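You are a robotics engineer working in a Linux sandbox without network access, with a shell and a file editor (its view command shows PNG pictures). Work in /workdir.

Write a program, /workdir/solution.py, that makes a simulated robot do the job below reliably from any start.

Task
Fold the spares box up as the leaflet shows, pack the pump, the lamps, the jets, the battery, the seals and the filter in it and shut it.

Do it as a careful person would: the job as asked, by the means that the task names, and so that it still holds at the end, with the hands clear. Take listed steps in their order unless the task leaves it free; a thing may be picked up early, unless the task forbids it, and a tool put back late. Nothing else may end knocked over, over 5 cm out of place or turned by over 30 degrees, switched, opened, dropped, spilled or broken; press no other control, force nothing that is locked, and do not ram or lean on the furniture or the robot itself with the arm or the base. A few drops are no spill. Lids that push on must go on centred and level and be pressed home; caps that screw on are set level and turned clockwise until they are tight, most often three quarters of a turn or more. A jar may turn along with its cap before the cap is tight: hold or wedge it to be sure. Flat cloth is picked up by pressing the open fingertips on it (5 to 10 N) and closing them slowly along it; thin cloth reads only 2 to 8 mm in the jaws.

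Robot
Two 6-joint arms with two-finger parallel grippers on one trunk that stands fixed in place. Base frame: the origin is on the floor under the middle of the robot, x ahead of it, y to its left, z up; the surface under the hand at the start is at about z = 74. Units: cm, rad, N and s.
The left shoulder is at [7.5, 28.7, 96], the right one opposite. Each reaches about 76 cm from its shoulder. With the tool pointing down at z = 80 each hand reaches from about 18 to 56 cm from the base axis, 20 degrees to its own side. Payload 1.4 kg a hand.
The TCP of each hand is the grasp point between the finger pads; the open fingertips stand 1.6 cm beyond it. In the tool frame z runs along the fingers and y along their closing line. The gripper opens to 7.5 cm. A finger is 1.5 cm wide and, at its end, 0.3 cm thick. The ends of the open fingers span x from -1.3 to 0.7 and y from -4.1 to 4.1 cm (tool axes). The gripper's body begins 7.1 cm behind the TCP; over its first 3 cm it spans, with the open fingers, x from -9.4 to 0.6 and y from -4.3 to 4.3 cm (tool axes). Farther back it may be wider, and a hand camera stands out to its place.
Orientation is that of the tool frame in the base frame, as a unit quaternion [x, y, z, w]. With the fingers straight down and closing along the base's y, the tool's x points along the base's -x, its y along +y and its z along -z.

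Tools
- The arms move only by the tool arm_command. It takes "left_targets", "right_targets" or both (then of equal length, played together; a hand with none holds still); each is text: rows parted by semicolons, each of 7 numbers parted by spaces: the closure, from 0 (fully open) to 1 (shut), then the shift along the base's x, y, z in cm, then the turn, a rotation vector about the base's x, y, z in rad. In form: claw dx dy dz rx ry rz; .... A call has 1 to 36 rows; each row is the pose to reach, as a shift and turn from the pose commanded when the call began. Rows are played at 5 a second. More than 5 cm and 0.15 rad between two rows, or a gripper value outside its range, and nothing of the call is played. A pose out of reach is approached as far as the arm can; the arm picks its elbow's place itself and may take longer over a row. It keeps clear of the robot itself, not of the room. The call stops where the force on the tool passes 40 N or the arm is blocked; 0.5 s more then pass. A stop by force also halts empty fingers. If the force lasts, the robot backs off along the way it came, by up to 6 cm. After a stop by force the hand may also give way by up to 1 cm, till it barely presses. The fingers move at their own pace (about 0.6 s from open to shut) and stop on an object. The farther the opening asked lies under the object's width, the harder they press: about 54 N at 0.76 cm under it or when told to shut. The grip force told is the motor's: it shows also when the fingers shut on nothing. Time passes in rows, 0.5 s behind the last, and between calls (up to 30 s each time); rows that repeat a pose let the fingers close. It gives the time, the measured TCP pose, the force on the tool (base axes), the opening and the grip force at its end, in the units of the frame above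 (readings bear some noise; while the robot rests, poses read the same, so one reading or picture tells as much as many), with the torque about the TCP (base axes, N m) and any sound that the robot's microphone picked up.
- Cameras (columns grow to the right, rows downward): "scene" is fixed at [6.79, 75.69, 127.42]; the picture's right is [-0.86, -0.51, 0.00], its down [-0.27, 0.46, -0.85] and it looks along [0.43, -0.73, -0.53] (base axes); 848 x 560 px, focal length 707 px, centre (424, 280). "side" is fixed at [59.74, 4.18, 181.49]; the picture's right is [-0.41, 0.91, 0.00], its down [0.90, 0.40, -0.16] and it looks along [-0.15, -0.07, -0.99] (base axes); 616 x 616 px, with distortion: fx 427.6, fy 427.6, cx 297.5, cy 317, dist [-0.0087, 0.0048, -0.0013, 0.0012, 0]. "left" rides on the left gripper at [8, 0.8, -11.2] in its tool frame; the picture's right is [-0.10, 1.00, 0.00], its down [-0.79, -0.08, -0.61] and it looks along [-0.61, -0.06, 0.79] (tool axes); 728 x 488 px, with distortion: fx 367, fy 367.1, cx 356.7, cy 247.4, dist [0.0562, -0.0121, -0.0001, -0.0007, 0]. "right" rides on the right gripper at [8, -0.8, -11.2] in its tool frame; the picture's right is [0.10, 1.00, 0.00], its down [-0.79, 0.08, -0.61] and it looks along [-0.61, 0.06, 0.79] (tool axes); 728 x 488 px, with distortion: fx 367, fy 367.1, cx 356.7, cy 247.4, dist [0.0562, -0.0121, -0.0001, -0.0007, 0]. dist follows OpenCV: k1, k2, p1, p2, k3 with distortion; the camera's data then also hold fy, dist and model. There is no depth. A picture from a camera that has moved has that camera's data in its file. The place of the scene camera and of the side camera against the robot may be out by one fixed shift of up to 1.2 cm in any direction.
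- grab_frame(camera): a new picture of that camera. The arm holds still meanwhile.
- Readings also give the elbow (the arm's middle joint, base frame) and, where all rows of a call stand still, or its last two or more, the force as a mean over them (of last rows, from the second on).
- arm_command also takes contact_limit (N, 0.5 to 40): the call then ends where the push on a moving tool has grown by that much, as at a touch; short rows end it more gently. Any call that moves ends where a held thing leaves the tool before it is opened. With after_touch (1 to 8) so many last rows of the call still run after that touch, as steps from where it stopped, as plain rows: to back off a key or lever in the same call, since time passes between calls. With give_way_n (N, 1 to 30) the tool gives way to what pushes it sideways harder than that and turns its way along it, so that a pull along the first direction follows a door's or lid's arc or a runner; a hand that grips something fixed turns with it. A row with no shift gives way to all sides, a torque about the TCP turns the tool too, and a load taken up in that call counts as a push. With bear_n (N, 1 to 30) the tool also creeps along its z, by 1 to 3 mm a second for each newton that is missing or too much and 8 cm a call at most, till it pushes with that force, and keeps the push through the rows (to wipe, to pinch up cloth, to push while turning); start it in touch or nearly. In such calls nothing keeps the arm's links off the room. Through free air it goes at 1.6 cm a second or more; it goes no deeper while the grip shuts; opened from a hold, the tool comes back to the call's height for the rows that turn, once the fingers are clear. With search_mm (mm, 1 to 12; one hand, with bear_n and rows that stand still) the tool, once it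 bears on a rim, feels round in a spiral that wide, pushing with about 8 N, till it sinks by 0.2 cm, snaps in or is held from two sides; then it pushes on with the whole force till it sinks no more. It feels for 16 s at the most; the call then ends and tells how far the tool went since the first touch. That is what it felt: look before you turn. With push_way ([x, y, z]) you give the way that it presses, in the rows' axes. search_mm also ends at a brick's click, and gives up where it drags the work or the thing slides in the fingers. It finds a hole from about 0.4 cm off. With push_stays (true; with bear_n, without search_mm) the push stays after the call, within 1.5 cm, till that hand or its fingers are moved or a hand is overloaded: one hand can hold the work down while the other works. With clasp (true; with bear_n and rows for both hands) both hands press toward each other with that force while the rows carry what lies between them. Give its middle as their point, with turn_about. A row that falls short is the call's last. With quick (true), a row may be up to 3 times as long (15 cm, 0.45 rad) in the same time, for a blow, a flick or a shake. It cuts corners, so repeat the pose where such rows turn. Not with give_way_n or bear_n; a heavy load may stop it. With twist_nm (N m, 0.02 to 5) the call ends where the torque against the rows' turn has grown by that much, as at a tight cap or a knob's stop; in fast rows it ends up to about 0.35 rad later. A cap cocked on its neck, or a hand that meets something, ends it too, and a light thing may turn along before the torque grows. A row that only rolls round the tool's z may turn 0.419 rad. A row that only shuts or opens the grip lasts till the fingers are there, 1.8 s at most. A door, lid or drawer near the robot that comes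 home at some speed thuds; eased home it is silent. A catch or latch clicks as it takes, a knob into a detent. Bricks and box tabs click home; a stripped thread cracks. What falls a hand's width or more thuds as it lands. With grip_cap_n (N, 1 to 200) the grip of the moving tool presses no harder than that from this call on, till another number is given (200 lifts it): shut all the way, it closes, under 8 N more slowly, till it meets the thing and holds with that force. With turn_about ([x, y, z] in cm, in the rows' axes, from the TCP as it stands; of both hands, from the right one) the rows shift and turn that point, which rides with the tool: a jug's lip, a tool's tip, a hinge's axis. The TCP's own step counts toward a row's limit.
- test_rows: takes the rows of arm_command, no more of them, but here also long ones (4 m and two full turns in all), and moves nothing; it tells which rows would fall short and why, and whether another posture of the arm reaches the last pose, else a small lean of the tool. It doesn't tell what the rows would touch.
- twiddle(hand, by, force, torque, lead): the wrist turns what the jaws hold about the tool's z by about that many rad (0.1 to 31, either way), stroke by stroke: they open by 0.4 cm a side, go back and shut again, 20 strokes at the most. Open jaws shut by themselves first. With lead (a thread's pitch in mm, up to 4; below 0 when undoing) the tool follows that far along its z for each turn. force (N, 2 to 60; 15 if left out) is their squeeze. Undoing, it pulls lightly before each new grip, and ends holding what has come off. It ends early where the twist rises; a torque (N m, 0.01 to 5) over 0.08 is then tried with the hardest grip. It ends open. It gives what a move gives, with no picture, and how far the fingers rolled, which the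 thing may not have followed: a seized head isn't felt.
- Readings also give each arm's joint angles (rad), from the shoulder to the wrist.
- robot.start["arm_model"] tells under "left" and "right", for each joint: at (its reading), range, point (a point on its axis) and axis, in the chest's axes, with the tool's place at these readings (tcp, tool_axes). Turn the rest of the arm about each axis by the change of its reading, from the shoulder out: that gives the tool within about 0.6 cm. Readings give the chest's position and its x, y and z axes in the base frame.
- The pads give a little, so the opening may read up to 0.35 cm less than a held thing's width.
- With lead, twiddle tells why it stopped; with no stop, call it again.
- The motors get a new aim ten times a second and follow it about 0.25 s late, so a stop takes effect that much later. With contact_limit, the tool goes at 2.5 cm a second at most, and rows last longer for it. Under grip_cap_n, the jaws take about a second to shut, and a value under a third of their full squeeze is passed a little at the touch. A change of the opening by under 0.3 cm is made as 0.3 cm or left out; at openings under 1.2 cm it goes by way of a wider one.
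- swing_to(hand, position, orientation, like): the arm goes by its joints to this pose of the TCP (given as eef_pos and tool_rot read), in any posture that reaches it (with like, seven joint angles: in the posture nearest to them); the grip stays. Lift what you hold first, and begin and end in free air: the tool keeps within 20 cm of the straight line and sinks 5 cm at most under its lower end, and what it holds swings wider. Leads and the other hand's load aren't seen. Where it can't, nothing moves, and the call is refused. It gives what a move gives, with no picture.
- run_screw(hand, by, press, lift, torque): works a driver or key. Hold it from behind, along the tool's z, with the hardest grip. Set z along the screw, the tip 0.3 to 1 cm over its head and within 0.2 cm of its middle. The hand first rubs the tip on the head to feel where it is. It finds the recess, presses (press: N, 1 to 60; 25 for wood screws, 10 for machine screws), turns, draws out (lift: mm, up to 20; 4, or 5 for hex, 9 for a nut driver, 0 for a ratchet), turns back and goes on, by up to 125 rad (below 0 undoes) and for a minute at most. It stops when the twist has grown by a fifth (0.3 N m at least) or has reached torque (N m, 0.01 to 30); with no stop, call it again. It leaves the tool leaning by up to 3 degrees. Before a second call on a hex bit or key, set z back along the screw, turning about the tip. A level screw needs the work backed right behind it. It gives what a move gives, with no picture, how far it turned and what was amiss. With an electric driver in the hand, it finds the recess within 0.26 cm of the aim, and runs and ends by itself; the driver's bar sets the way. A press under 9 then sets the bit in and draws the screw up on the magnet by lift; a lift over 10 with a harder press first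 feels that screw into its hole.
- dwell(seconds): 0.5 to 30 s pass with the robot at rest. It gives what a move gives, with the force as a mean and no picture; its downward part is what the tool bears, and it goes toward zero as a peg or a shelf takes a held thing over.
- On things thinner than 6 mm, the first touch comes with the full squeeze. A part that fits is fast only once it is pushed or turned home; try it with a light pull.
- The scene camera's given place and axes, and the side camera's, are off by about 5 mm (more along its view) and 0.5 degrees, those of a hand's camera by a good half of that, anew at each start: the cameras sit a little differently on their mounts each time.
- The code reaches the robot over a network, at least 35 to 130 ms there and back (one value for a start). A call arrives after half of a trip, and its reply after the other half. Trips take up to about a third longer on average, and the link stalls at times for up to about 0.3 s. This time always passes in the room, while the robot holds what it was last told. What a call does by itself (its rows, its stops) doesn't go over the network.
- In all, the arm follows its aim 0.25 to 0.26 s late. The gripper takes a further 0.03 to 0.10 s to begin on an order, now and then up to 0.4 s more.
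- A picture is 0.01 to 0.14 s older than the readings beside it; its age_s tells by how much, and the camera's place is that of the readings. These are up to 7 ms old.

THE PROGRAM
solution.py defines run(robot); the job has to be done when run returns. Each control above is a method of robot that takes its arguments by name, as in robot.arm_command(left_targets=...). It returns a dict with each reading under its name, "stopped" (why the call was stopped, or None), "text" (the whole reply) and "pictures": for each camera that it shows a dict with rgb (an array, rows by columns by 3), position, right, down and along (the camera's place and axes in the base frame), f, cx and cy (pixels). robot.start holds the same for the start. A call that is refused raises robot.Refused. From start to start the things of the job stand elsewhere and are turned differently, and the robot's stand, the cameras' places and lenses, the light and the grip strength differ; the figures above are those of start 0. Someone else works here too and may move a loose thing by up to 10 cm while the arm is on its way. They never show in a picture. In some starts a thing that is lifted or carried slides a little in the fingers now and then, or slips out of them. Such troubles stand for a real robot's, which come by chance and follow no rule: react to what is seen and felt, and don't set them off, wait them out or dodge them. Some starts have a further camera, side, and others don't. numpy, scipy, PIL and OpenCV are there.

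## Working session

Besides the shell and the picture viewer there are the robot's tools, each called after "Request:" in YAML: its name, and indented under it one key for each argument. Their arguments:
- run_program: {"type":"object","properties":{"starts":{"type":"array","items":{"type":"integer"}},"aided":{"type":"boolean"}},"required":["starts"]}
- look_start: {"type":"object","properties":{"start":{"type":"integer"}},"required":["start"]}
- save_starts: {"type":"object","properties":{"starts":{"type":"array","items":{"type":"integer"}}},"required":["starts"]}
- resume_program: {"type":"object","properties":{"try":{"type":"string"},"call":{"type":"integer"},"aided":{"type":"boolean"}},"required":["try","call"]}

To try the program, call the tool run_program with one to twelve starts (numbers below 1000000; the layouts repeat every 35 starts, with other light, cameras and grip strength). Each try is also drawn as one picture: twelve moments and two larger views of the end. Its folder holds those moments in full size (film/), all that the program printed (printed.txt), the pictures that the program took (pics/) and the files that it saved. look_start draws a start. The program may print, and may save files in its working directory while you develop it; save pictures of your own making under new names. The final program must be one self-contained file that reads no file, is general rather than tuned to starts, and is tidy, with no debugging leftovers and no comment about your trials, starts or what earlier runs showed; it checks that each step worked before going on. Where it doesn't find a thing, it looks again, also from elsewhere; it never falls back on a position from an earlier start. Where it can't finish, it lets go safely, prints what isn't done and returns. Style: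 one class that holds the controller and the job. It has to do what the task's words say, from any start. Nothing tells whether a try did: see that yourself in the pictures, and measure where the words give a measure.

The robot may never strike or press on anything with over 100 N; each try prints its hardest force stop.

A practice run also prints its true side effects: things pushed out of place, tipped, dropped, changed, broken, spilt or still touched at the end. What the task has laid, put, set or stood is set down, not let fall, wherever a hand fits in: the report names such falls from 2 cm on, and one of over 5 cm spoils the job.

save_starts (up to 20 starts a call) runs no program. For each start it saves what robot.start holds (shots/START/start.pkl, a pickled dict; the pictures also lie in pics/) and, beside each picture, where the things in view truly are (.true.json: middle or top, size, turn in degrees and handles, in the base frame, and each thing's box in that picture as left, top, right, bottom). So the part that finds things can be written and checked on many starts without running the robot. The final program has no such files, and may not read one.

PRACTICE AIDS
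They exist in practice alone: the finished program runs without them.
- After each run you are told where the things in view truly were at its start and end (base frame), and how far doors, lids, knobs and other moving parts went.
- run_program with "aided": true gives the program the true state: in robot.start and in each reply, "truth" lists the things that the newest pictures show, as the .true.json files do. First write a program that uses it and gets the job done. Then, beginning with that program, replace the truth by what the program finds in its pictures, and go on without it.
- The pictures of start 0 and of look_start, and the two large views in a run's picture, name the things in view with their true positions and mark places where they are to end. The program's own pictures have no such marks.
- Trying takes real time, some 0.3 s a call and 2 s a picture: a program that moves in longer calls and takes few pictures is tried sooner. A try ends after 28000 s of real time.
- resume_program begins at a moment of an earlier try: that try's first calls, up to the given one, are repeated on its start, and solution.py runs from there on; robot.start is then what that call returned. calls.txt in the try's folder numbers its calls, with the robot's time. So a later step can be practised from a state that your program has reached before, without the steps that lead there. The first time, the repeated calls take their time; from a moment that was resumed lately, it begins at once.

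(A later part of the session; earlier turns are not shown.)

```bash
cd /workdir && wc -l src/* && ls runs | tail -8
```

```text
   292 src/a_head.py
   298 src/b_arm.py
   384 src/c_see.py
   125 src/d_things.py
   552 src/e_fold.py
   167 src/f_pack.py
    44 src/g_job.py
   155 src/z_dev.py
  2017 total
093_start22
093_start8
094_start0
094_start12
094_start22
094_start4
094_start8
095_start12
```

```bash
cd /workdir && cat src/e_fold.py
```

```text
    # ---------------------------------------------------------------- placing and holding the box

    def hinge(self, name, along, **folds):
        """A crease's frame: x leads out over the flat panel, y along the crease, z off the parent."""
        parent, point, axis, _ = PANELS[name]
        axis, up = np.array([*axis, 0.0]), np.array([0, 0, 1.0])
        origin = np.array([*point, CARD / 2]) + along * abs(axis)
        return panel_frames(self.box, {**self.folds, **folds})[parent] @ pose(origin, np.c_[np.cross(up, axis), -axis, up])

    def edge(self, name, hinge, along):
        """Where a flap's free edge is in a crease's frame."""
        _, point, axis, outline = PANELS[name]
        outward = np.array([-axis[1], axis[0]])
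        length = ((np.array(outline) - point) @ outward).max()
        place = (*(point + length * outward + along * np.abs(axis)), CARD / 2)
        return apply(inverse(hinge) @ panel_frames(self.box, self.folds)[name], place)

    def station(self, work):
        """Where the box is to stand for a piece of work: within reach, and with the place of work on the table."""
        inset, nearest, farthest = STATIONS[work]
        return pose((np.clip(self.table[0] + inset, nearest, farthest), 0, TABLE), rot("z", -5))

    def bring(self, work):
        for _ in range(6):
            goal = self.station(work)
            if (abs(gap(self.box, goal)[[0, 1, 5]]) < (1.8, 3.0, 0.11)).all():
                return
            if self.folds["front"] > 80 and "front" not in self.working:
                self.carry(["front"], 0, goal)
            elif max(self.folds["side", 1], self.folds["side", -1]) > 65:
                self.carry([("side", side) for side in (-1, 1) if self.folds["side", side] > 65], -2, goal)
            else:
                self.slide(goal)
        raise Unfinished("the box doesn't get to where it can be worked on")

    def end_grips(self, hand, boxes):
        """Poses, for each pose of the blank, in which shut fingertips stand on the table at one of its ends."""
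        def grip(box, x, lean):
            return box @ pose((x, y, 0), rot("y", -lean) @ DOWN, TIP + (np.clip(lean / 10, -0.7, 0.6), 0, 0.1))

        def fits(box, x, lean):
            return all(self.reaches(hand, shifted(grip(box, x, lean), box[:3, 1] * np.sign(y) * out)) for out in (0, 2))

        y, limit = (33.5, 7) if hand == "left" else (-19.45, 3)
        for x in np.array([0, -0.5, 0.5, -1, 1]) * limit:
            leans = [next((lean for lean in (10, 20, 0, 30, -12, 39, -22, 46, -32) if fits(box, x, lean)), None)
                     for box in (boxes[0], boxes[-1])]
            if None not in leans and apply(boxes[0], (x, y, 0))[0] > self.table[0] + 2:
                return [grip(box, x, lean) for box, lean in zip(boxes, np.linspace(*leans, len(boxes)))]
        raise Unfinished(f"the {hand} hand can't reach the end of the blank")

    def slide(self, goal):
        """Clasp the flat blank by its two ends and slide it to goal."""
        for _ in range(4):
            first = self.box
            for hand, way in (("left", 1), ("right", -1)):
                self.travel(hand, self.above(hand, shifted(self.end_grips(hand, [self.box])[0], way * 1.5 * self.box[:3, 1]), 5), 0.97)
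            self.look("right")
            if np.linalg.norm(gap(self.box, first) * (1, 1, 1, 0, 0, 30)) < 2:
                break
        count = 8 + int(np.linalg.norm(gap(goal, self.box) * (1, 1, 1, 0, 0, 30)))
        boxes = [blend(self.box, goal, share) for share in np.linspace(0, 1, count)]
        down, along, away = {}, {}, {}
        for hand, way in (("left", 1), ("right", -1)):
            grips = self.end_grips(hand, boxes)
            outside = shifted(grips[0], way * 1.5 * self.box[:3, 1])
            drag = apply(grips[-1], TIP) - apply(grips[0], TIP)
            drag *= min(2.0, 4.5 / (np.linalg.norm(drag) + 1e-6))
            down[hand] = [self.above(hand, outside, 1.5), shifted(outside, (0, 0, -0.2))]
            along[hand] = [(shifted(grip, (0, 0, -0.2)), (0, 0, -5) - way * 6 * box[:3, 1] + drag * (k > 0))
                           for k, (grip, box) in enumerate(zip(grips, boxes))]
        self.move_both(down, step=1.5)
        self.move_both({hand: path[:1] for hand, path in along.items()}, step=1.0)
        self.move_both({hand: path[1:] for hand, path in along.items()})
        for _ in range(3):
            short = {hand: goal[:3, :3].T @ (apply(along[hand][-1][0], TIP) - apply(self.real(hand), TIP)) for hand in HANDS}
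            short = {hand: goal[:3, :3] @ (short[hand][0], (short["left"][1] + short["right"][1]) / 2, 0) for hand in HANDS}
            if max(map(np.linalg.norm, short.values())) > 0.7:
                self.move_both({hand: [(along[hand][-1][0], self.push[hand][:3] + np.clip(1.5 * short[hand], -3, 3))] for hand in HANDS}, step=1)
        for hand, way in (("left", 1), ("right", -1)):
            clear = shifted(self.real(hand), way * 0.8 * goal[:3, 1] + (0, 0, 0.5))
            away[hand] = [clear, self.above(hand, clear, 8)]
        self.move_both(away, step=2)
        self.box = goal
        self.park("left")
        self.travel("right", self.overlook("right", 12), 0)
        self.look("right")

    def gripping(self, hinge, grip, angle, reach):
        """The pose of a hand that pinches a flap from its free edge, the fingertips so far from the crease."""
        return hinge @ pose((0, 0, 0), rot("y", 90 - angle)) @ pose((0, 0, reach), grip, TIP)

    def wall_grip(self, names, along, moves):
        """A pose from which the right hand can pinch one of these standing walls and follow the box's moves."""
        for lean in LEANS:
            for name in names:
                for flip in (1, -1):
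                    hinge = self.hinge(name, along) @ pose((-0.35 * (name == "front"), 0, 0))
                    grip = self.gripping(hinge, across(flip, lean), 90, 2.3)
                    if all(self.reaches("right", move @ grip) for move in moves):
                        return grip
        raise Unfinished("the right hand can't reach a wall")

    def pinch(self, hand, grip):
        """Come down astride a wall and shut the fingers on it; tells whether they hold it."""
        self.travel(hand, self.above(hand, grip, 4.5), 0.25, grip)
        self.move(hand, 1, grip_cap_n=200)
        return 0.08 < self.width(hand) < 1.4

    def release(self, hand, grip):
        self.move(hand, grip, 0.35, grip, grip, grip, self.above(hand, grip, 7))

    def carry(self, names, along, goal):
        """Slide the box to goal by one of its walls."""
        def plan():
            return self.wall_grip(names, along, [blend(self.box, goal, share) @ inverse(self.box) for share in (0, 0.5, 1)]),

        grip, = self.prepare("right", None, plan)
        if self.pinch("right", grip):
            grip, self.box = goal @ inverse(self.box) @ grip, goal
            self.move("right", grip, step=2)
            self.settle("right", grip, 0.5, (1, 1, 0))
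        self.release("right", self.aim("right"))
        self.look("right")

    def prepare(self, hand, work, plan, hold=None):
        """Have the box at its station, held if need be, and a hand over the first pose of a plan made on a fresh look."""
        for attempt in range(6):
            if work:
                self.bring(work)
            if hold:
                hold()
            else:
                self.park(OTHER[hand])
            result = plan()
            over = self.above(hand, result[0], 7)
            if self.watcher == hand and np.linalg.norm(gap(self.aim(hand), over) * np.repeat((1, 10 * (attempt < 2)), 3)) < 6.5:
                return result
            self.travel(hand, over, min(self.closure[hand], 0.3))
            self.look(hand)
        raise Unfinished("the box doesn't stay in its place")

    def pin(self, hand, spot, force):
        """Pin the box to the table with shut fingers; spot is their pose and force their push, in the box frame."""
        for _ in range(4):
            miss = abs(apply(inverse(self.box) @ self.real(hand), TIP) - apply(spot, TIP))
            if (miss < (2, 1.2, 0.8)).all() and self.push[hand].any():
                return
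            if (miss > (2, 0.5, 0.6)).any():
                self.park(OTHER[hand])
                self.travel(hand, self.above(hand, self.box @ spot, 4), 0.97)
                self.look(hand)
                self.travel(hand, self.above(hand, self.box @ spot, 1.2), 0.97)
                self.settle(hand, self.above(hand, self.box @ spot, 1.2))
            self.move(hand, self.box @ shifted(spot, (0, 0, -0.3)), (self.box @ spot, self.box[:3, :3] @ force), step=1.2)
        raise Unfinished("the box can't be held")

    def hold_flat(self, x, y, force):
        """Hold the blank down with the left hand at a place that lies on the table."""
        place = (max(x, self.table[0] + 4 - self.box[0, 3]), y, CARD)
        turn = self.bearing("left", apply(self.box, place)) - heading(self.box)
        self.pin("left", pose(place, rot("z", turn) @ rot("y", -25) @ DOWN, TIP + (0.6, 0, 0.1)), (0, 0, -force))

    def hold_wall(self, force=14):
        """Hold the box down by its front wall with the right hand, which leans out of the way."""
        self.pin("right", pose((0, -7.7, 5.62), rot("x", 45) @ DOWN, TIP + (0, -0.3, 0.1)), (0, 2, -force))

    # ---------------------------------------------------------------- the sides, the wings and the ears

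    def straddle(self, hinge, grip, roll, width, press=0.0, lift=0.0):
        """The pose and push of a hand whose inner fingertip stands on a flap's parent, right by the crease."""
        inward = np.array([0, -np.sign(grip[0, 1]) * width / 2, 0])
        target = hinge @ pose((-0.3, 0, CARD / 2), rot("y", -roll) @ grip, TIP + inward)
        arm, down = target[:3, :3] @ inward, -hinge[:3, 2]
        return target, np.r_[(press - lift) * down, np.cross(arm, (press + lift) * down)]

    def farthest(self, hand, stance, first, last, lean_cost):
        """The grip across a crease with which a hand's stance gets farthest from first toward last, and how far."""
        def fits(grip, angle, rise=0):
            return self.reaches(hand, shifted(stance(grip, angle), (0, 0, rise)))

        best = (-np.inf, None, None)
        for lean in LEANS:
            for grip in (across(1, lean), across(-1, lean)):
                if last - lean_cost * lean > best[0] and fits(grip, first) and fits(grip, first, 3):
                    angles = np.arange(last, max(first, best[0] + lean_cost * lean), -2)
                    angle = next((angle for angle in angles if fits(grip, angle) and fits(grip, (first + angle) / 2)), None)
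                    best = best if angle is None else (angle - lean_cost * lean, grip, angle)
        if best[1] is None:
            raise Unfinished(f"the {hand} hand can't reach the crease")
        return stance(best[1], first), *best[1:]

    def land(self, hand, stance, width, height):
        """Set the fingertips down on the work from a little above it."""
        self.travel(hand, shifted(stance[0], (0, 0, height)), 1 - width / OPENING)
        self.settle(hand, shifted(stance[0], (0, 0, height)), axes=(1, 1, 0))
        aimed = shifted(stance[0], (apply(self.aim(hand), TIP) - apply(stance[0], TIP)) * (1, 1, 0))
        self.move(hand, shifted(aimed, (0, 0, -0.5)), (aimed, stance[1]), step=1.2)

    def pry(self, hand, name, along, work):
        """Raise a low flap: squeeze it between its crease and its free edge, and roll the hand."""
        def plan():
            hinge = self.hinge(name, along)
            edge = self.edge(name, hinge, along)
            return *self.farthest(hand, lambda grip, roll: self.straddle(hinge, grip, roll, edge[0])[0], -3.3, 46, 0.6), hinge, edge

        _, grip, roll, hinge, edge = self.prepare(hand, work, plan)
        at, wide = partial(self.straddle, hinge, grip), edge[0] + 1.2
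        self.land(hand, at(-3.3, wide, 18, -6), wide, 2 + edge[2])
        self.move(hand, 1, at(-3.3, edge[0], 18, -6), step=1, grip_cap_n=14 if self.folds[name] < 25 else 30)
        self.rest(0.6)
        span = self.width(hand)
        path = [at(0, span, 22), at(5, span, 25, 3), at(roll, span, 23, 3)]
        if span < edge[0] - 1.2:
            # The squeeze has folded the flap up between the fingers, or they have slipped off it.
            self.move(hand, at(0, 0.3, 12), step=1, grip_cap_n=30)
            self.rest(0.6)
            span, roll = self.width(hand), min(roll, 16 if name == "flap" else 34)
            path = [at(roll, span, 8)]
        if span > 0.08 and not self.move(hand, *path, step=1):
            self.rest(2.5)
        self.move(hand, 1 - wide / OPENING, at(roll / 2, wide, 6), at(0, wide)[0], self.above(hand, at(0, wide)[0], 7))
        self.folds[name] += 18
        self.look(hand)

    def bend(self, hand, name, along):
        """Pinch a standing side or wing and swing it far over, so that it springs back upright."""
        def plan():
            hinge = self.hinge(name, along)
            return *self.farthest(hand, lambda grip, angle: self.gripping(hinge, grip, angle, reach), 90, last, 0.05), hinge

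        # A side meets more resistance than a wing: its ears jam on the flat walls.
        reach, last, torque = (2.6, 150, 14) if name[0] == "side" else (2.2, 154, 4)
        upright, grip, top, hinge = self.prepare(hand, "far " + name[0], plan)
        arc = [self.gripping(hinge, grip, angle, reach) for angle in np.linspace(90, top, 5)]
        if self.pinch(hand, shifted(upright, hinge[:3, 0] * (reach + 0.9) * np.cos(np.radians(self.folds[name])))):
            self.move(hand, *[(target, np.r_[0, 0, -1, -torque * k * hinge[:3, 1]]) for k, target in enumerate(arc)])
            self.rest(SETTING + 2)
            self.move(hand, *arc[-2::-1])
            self.folds[name] = 86
            self.folds.update({ear: -9 for ear in CREASES if PANELS[ear][0] == name})
        self.release(hand, upright)
        self.look(hand)

    def raise_flap(self, name):
        """Work a side or a wing until it stands upright by itself."""
        hand, along = ("right", -4) if name[0] == "side" else ("left", 22.5)
        work, wanted = ("far " if name[1] > 0 else "near ") + name[0], 85 if name[0] == "side" else 87
        self.working = (name,)
        for _ in range(12):
            if self.folds[name] < 52:
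                self.pry(hand, name, along, work)
                continue
            self.bend(hand, name, along)
            if self.folds[name] >= wanted:
                return
            wanted -= 1.5
        raise Unfinished(f"a {name[0]} doesn't stay up")

    def ear_grip(self, name, flip, angle):
        """The pose of a hand that pinches an ear from above."""
        end, side = (-1 if name[0] == "front ear" else 1), name[1]
        swing = pose((side * 10.15, end * 7.83, 0), rot("z", end * side * angle))
        return self.box @ swing @ pose((0, end * (4.5 if flip * end < 0 else 3.8), 3.2), rot("z", 90 * flip) @ DOWN, TIP)
< truncated lines 266-299 >
...nd, arc[0], 7))
            else:
                self.release(hand, arc[0])
            self.look(hand)
            if self.folds[name] > 76:
                return
        raise Unfinished(f"a {name[0]} doesn't stay in")

    # ---------------------------------------------------------------- the front wall

    def tilt(self, top):
        """Pitch the box by a side, so that the table bends the flat front wall up."""
        def plan():
            crease = self.hinge("front", 0)
            swings = [crease @ pose((0, 0, 0), rot("y", angle)) @ inverse(crease) for angle in np.linspace(0, top, 5)]
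            return self.wall_grip([("side", -1), ("side", 1)], -4, swings), swings

        grip, swings = self.prepare("right", "front", plan)
        if self.pinch("right", grip):
            self.move("right", *[(swing @ grip, (0, 0, -2)) for swing in swings[1:]], step=2)
            self.rest(SETTING)
            self.move("right", *[swing @ grip for swing in swings[-2::-1]], step=2)
            self.folds["front"] = SET * (top - 10)
        self.release("right", grip)
        self.look("right")

    def rolling(self, front, bend, width, force):
        """The pose and push of the right hand while its inner fingertip bears on the inner wall's outer face."""
        frame = panel_frames(self.box, {**self.folds, "front": front, "top": bend, "inner": bend})["inner"]
        turn = self.box[:3, :3] @ rot("x", np.interp(front + 2 * bend, (30, 90), (40, 22))) @ DOWN
        inward = np.array([0, width / 2 + 0.15, 0])
        push = force * spin(np.radians(np.interp(front + 2 * bend, (20, 70), (-35, 0))) * self.box[:3, 0]) @ frame[:3, 2]
        return pose(apply(frame, (FRONT_GRIP, -17.85, -0.15)), turn, TIP + inward), np.r_[push, np.cross(turn @ inward, push)]

    def astride(self, width, y, z, roll, force=0):
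        """The closure, pose and push of the right hand across the front wall, its inner fingertip at y and z."""
        return 1 - width / OPENING, (self.box @ pose((FRONT_GRIP, y, z), rot("x", roll) @ DOWN, TIP + (0, width / 2, 0)), (0, 0, -force))

    def front_entry(self):
        """Where the right hand starts toward the front wall, its closure, and its way up with the wall."""
        front, bend = self.folds["front"], (self.folds["top"] + self.folds["inner"]) / 2
        if bend > 38:
            # The strip is curled already: the outer finger lifts the wall itself.
            stages = [self.astride(6.5, -3.7 - 4.2 * np.cos(angle), 4.7 + max(0.5, 4.2 * np.sin(angle)), 45)[1]
                      for angle in np.radians(np.linspace(min(front, 80), 91, 6))]
            return shifted(stages[0][0], -2.5 * self.box[:3, 1]), 1 - 6.5 / OPENING, [*stages, *self.astride(5.3, -3.7, 6.7, 30)]
        touch = self.rolling(front, bend, 0.1, 0)[0]
        outside = shifted(touch, -2 * panel_frames(self.box, self.folds)["inner"][:3, 2])
        if front + 2 * bend < 90:
            hinge = self.hinge("front", FRONT_GRIP)
            edge = self.edge("inner", hinge, FRONT_GRIP)
            touch = pose(apply(hinge, (edge[0] - 0.3, 0, max(0.5, edge[2] - 2.0))), touch[:3, :3], TIP)
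            outside = shifted(touch, -2 * self.box[:3, 1])
        high, bent = max(front, 72), max(bend, 24)
        path = [touch] + [self.rolling(front + share * (high - front), bend + share * (bent - bend), 0.1, 2.5) for share in np.linspace(0, 1, 7)[1:]]
        for share in np.linspace(0, 1, 5)[1:]:
            path += [1 - 6.5 * share / OPENING, self.rolling(high + (87 - high) * share, bent + 6 * share, 6.5 * share, 3)]
        return outside, 0.98, path + [self.rolling(86, max(angle, bent + 6), 6.5, 4) for angle in (40, 48, 56)]

    def roll_front(self):
        """Lift the front wall, and roll its top and the inner wall down over the ears."""
        outside, closure, path = self.prepare("right", "front", self.front_entry, lambda: self.hold_flat(-3, 5, 18))
        self.travel("right", self.above("right", outside, 3), closure, outside)
        self.move("right", *path, step=0.8, grip_cap_n=200)
        stages = ((5.3, -3.7, 4.8, 15, 9), (5.0, -3.8, 3.8, 8, 11), (4.5, -4.1, 2.8, 3, 11), (4.0, -4.5, 1.8, 0, 9), (3.9, -4.6, 1.0, 0, 5))
        for stage in (*stages, stages[-1][:4]):
            self.move("right", *self.astride(*stage), step=1.5)
        self.folds.update(front=88, top=85, inner=85)

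    def lock_front(self):
        """Squeeze the inner wall against the front wall while the left hand presses its tabs down; tells whether they click."""
        def squeezing(width):
            return list(self.astride(width, max(width, 0.9) - 8.3, 1.0, 0))

        def pressing(y, z):
            return self.box @ pose((-8.5, y, z), rot("y", -27) @ rot("z", -90) @ DOWN, TIP + (0, 0.25, 0.1))

        clicks = self.clicks
        for width in (3, 2.2, 1.6, 0.85):
            self.move("right", *squeezing(width), step=1.5, grip_cap_n=200)
        self.move("left", self.aim("left"), self.above("left", self.aim("left"), 8), pressing(3, 8.5), pressing(-7.65, 7.5))
        self.settle("left", pressing(-7.65, 7.0))
        self.move("left", pressing(-7.65, 5.5), step=1.2)
        for width in (0.85, 0.5, 1.25, 0.8, 1.25, 0.3, 1.25, 0.8):
            self.move_both({"left": [(pressing(-7.65, 5.6), (0, 0, -15))], "right": squeezing(width)}, step=1.2)
            self.rest(1)
            if self.clicks >= clicks + 2:
                break
        there = squeezing(0.9)[1][0]
        self.move_both({"left": [(pressing(-7.65, 5.5), (0, 0, -18))], "right": [0, *[there] * 8]})
        self.move("left", pressing(-7.65, 5.7), pressing(-7.65, 8), pressing(5, 9))
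        self.move("right", self.above("right", there, 10))
        return self.clicks >= clicks + 2

    def fold_front(self):
        self.working = ("front",)
        for attempt in range(7):
            if self.folds["front"] + self.folds["top"] / 2 < 10:
                self.tilt(36 + 4 * min(attempt, 2))
                continue
            self.roll_front()
            clicked = self.lock_front()
            self.look("right")
            if self.folds["front"] > 80 and (clicked or attempt > 2):
                self.working, self.locked = (), [name for name in CREASES if _lineage(name)[-1] != "back" and name[0] != "back ear"]
                self.folds.update(dict.fromkeys(self.locked, 90.0))
                return
        raise Unfinished("the inner wall's tabs don't catch")

    # ---------------------------------------------------------------- the lid

    def lift_lid(self):
        """Pinch the lid's flap, fold it, and lift the lid by it so far that the back wall stays off the table."""
        def lifting(grip, back, flap, force=0):
            hinge = self.hinge("flap", 0, back=back, lid=0)
            return self.gripping(hinge, grip, flap, 0.5), force * hinge[:3, 2]

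        def plan():
            grips = [across(flip, lean) for lean in LEANS[:4] for flip in (1, -1)]
            counts = [next((k for k, stage in enumerate(stages) if not self.reaches("left", lifting(grip, *stage)[0])), len(stages))
                      for grip in grips]
            if max(counts) < 6:
                raise Unfinished("the left hand can't lift the lid")
            grip = grips[np.argmax(counts)]
            return lifting(grip, self.folds["back"], 90)[0], grip, stages[1:max(counts)]

        stages = [(0, 106, 0), (0, 100, 0), (10, 92, 0.5), (20, 85, 1), (30, 77, 1.2), (40, 70, 1.3), (50, 65, 1.4), (60, 62, 1.5), (70, 62, 1.5)]
        _, grip, stages = self.prepare("left", "lid", plan, self.hold_wall)
        at = partial(self.straddle, self.hinge("flap", 0, back=0, lid=0) @ pose((0.3, 0, 0)), grip)
        edge = self.edge("flap", self.hinge("flap", 0), 0)
        wide = edge[0] + 1.1
        self.land("left", at(0, wide, 14, -4), wide, 2 + edge[2] + self.hinge("flap", 0)[2, 3] - TABLE)
        path = [entry for width in np.linspace(wide, 0.3, 7)[1:] for entry in (1 - width / OPENING, at(0, width, 14, -4))]
        self.move("left", *path, 1, at(0, 0.3, 8), step=1, grip_cap_n=30)
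        self.rest(0.6)
        if 0.08 < self.width("left") < 0.7:
            self.move("left", at(16, 0.3, 6), step=1.5)
            self.rest(SETTING)
            self.move("left", *[lifting(grip, *stage) for stage in stages], step=2.5)
            self.rest(3)
            self.move("left", *[lifting(grip, *stage) for stage in stages[-2:3:-1]], lifting(grip, 28, 62)[0], step=2.5)
            self.folds.update(back=23, lid=0, flap=59)
            self.working = ("back",)
        there = self.aim("left")
        self.move("left", 0.5, there, there, there @ pose((0, 0, -6)), step=2.5)
        self.look("left")

    def fold_flap(self):
        """Give the lid's flap a fold that leaves it springy: it holds the lid by pressing on the inner wall."""
        for _ in range(8):
            self.working = ("flap",)
            if self.folds["flap"] < 28:
                self.pry("left", "flap", 0, "lid")
            else:
                self.lift_lid()
                if "back" in self.working and self.folds["back"] + self.folds["lid"] > 13:
                    return
        raise Unfinished("the lid's flap doesn't stay up")

    def nudging(self, back, lid, reach, width, normal=0.0, along=0.0, centre=None, slack=0.0):
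        """The closure, pose and push of the left hand on the lid's outside, its upper fingertip reach from the hinge."""
        frame, total = panel_frames(self.box, {**self.folds, "back": back, "lid": lid})["lid"], back + lid
        place = apply(frame, (0, 28.85, 0)) - (15.4 - reach) * self.box[:3, :3] @ rot("x", max(57, total))[:, 1]
        place -= 7.6 * np.radians(slack) * frame[:3, 2]
        corner = (0, -width / 2 - np.interp(total, (120, 135), (0.3, 0.15)), 0.1)
        target = pose(place, self.box[:3, :3] @ rot("x", -min(45, 180 - total + slack)) @ DOWN, TIP + corner)
        force = normal * frame[:3, 2] + along * frame[:3, 1]
        arm = (place if centre is None else apply(frame, (0, 13.46 + centre, 0))) - apply(target, TIP)
        return 1 - width / OPENING, (target, np.r_[force, np.cross(arm, force)])

    def push_back_up(self):
        """Get the left hand behind the lid and push until the back wall stands; gives the way back."""
        def plan():
            touch = self.nudging(self.folds["back"], self.folds["lid"], 12.8, 0.2)[1][0]
            outside = shifted(touch, self.box[:3, :3] @ (0, 4.5, -0.5))
            return shifted(outside, (0, 0, 3)), outside, touch

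        _, outside, touch = self.prepare("left", "lid", plan, self.hold_wall)
        stages = [(32, 5, 12.8, 0.2, 1.5), (45, 8, 12.8, 2, 1.5), (60, 8, 12.8, 4, 1.6), (75, 8, 11.5, 6, 1.8, -1), (88, 8, 9, 7.3, 2, -1)]
        stages = [(back, max(lid, self.folds["lid"]), *rest) for back, lid, *rest in stages if back > min(self.folds["back"] + 3, 80)]
        self.move("left", 0.97, self.above("left", outside, 5), outside, grip_cap_n=200)
        self.move("left", touch, step=1.5)
        self.move("left", *[entry for stage in stages for entry in self.nudging(*stage)], step=2.5)

    def raise_back(self):
        self.working = ("back",)
        for _ in range(3):
            self.push_back_up()
            lid = self.folds["lid"]
            self.move("left", *self.nudging(90, max(lid, 11), 9, 7.3, 2.5))
            self.rest(SETTING)
            closure, (last, _) = self.nudging(48, lid, 12.8, 0.2)
            away = shifted(last, self.box[:3, :3] @ (0, 3.5, -0.5))
            self.move("left", *self.nudging(75, lid, 11.5, 5), *self.nudging(60, lid, 12.8, 2), closure, last, away,
                      self.above("left", away, 9), step=2.5)
            self.folds["back"] = 50
            self.park("left")
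            self.travel("right", self.overlook("right", 16), 0)
            self.look("right")
            if self.folds["back"] > 35:
                self.working = ()
                return
        raise Unfinished("the back wall doesn't stay up")

    def tucking(self, back, lid, flap, normal=0.0, off=0.0):
        """The pose and push of the right hand's shut fingers on the flap's outside, near its free edge."""
        frame = panel_frames(self.box, {**self.folds, "back": back, "lid": lid, "flap": flap})["flap"]
        corner = (0, np.interp(back + lid + flap, (215, 240), (-0.2, 0.4)), 0.1)
        target = pose(apply(frame, (0, 32.26, -off)), self.box[:3, :3] @ rot("x", 42) @ DOWN, TIP + corner)
        return target, normal * frame[:3, 2] + 0.6 * np.sign(normal) * frame[:3, 1]

    def lower_lid(self):
        """Bring the lid down with the left hand while the right guides the flap in behind the inner wall."""
        def aside(target, *shift):
            return shifted(target, self.box[:3, :3] @ shift)

        self.push_back_up()
        stages = [(lid, 9, 7.3, normal) for lid, normal in ((20, 2.5), (32, 2.7), (45, 3)) if lid > self.folds["lid"]]
        self.move("left", *[entry for stage in stages for entry in self.nudging(90, *stage)],
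                  *self.nudging(90, max(52, self.folds["lid"] + 3), 9, 7.3, 10, -3, 2.2), step=1.3)
        self.move("right", self.aim("right"), aside(self.aim("right"), 0, -5, 2), step=2)
        self.move("left", *self.nudging(90, 64, 9, 7.3, 12, -3, 2), step=1)
        self.move("left", *self.nudging(90, 64, 9, 7.3, 7, -1, 2), step=1)
        self.folds.update(back=90, lid=63)
        self.working = ()
        self.look("right")
        angles = [self.folds[name] for name in ("back", "lid", "flap")]
        near = self.tucking(*angles, off=2)[0]
        self.move("right", aside(near, 0, -3, 0), near, step=2)
        self.settle("right", near)
        self.move("right", self.tucking(*angles)[0], step=1)
        for lid, flap, normal in ((64, 72, 5), (65, 88, 5), (67, 106, 6), (72, 106, 7), (77, 104, 8), (80, 100, 8)):
            push = 0.086 * (flap - 59)
            self.move_both({"left": self.nudging(90, lid, 9, 7.3, normal, 0.3 * push, 1.5, 3),
                            "right": [self.tucking(90, lid, flap, push)]}, step=1)
        off = aside(self.aim("right"), 0, -1.2, 0.6)
        self.move_both({"left": self.nudging(90, 82, 9, 7.3, 10, 0, 4), "right": [off, aside(off, 0, -4, 4)]}, step=1)
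        self.move("left", *self.nudging(90, 90, 9, 7.3, 16, 0, 8), step=1)
        self.rest(SETTING)
        shut = self.nudging(90, 90, 9, 7.3)[1][0]
        self.move("left", shut, shifted(shut, (0, 0, 4)), self.above("left", aside(shut, 0, 5, 0), 16), step=2)
        self.folds.update(back=85, lid=88, flap=80)

    def shut_lid(self):
        for _ in range(4):
            self.lower_lid()
            self.park("right")
            self.working = ("back",)
            self.look("left")
            if self.folds["back"] > 78 and self.folds["back"] + self.folds["lid"] > 170:
                return
            self.working = ("back", "flap")
            self.look("left")
        raise Unfinished("the lid doesn't stay shut")
```

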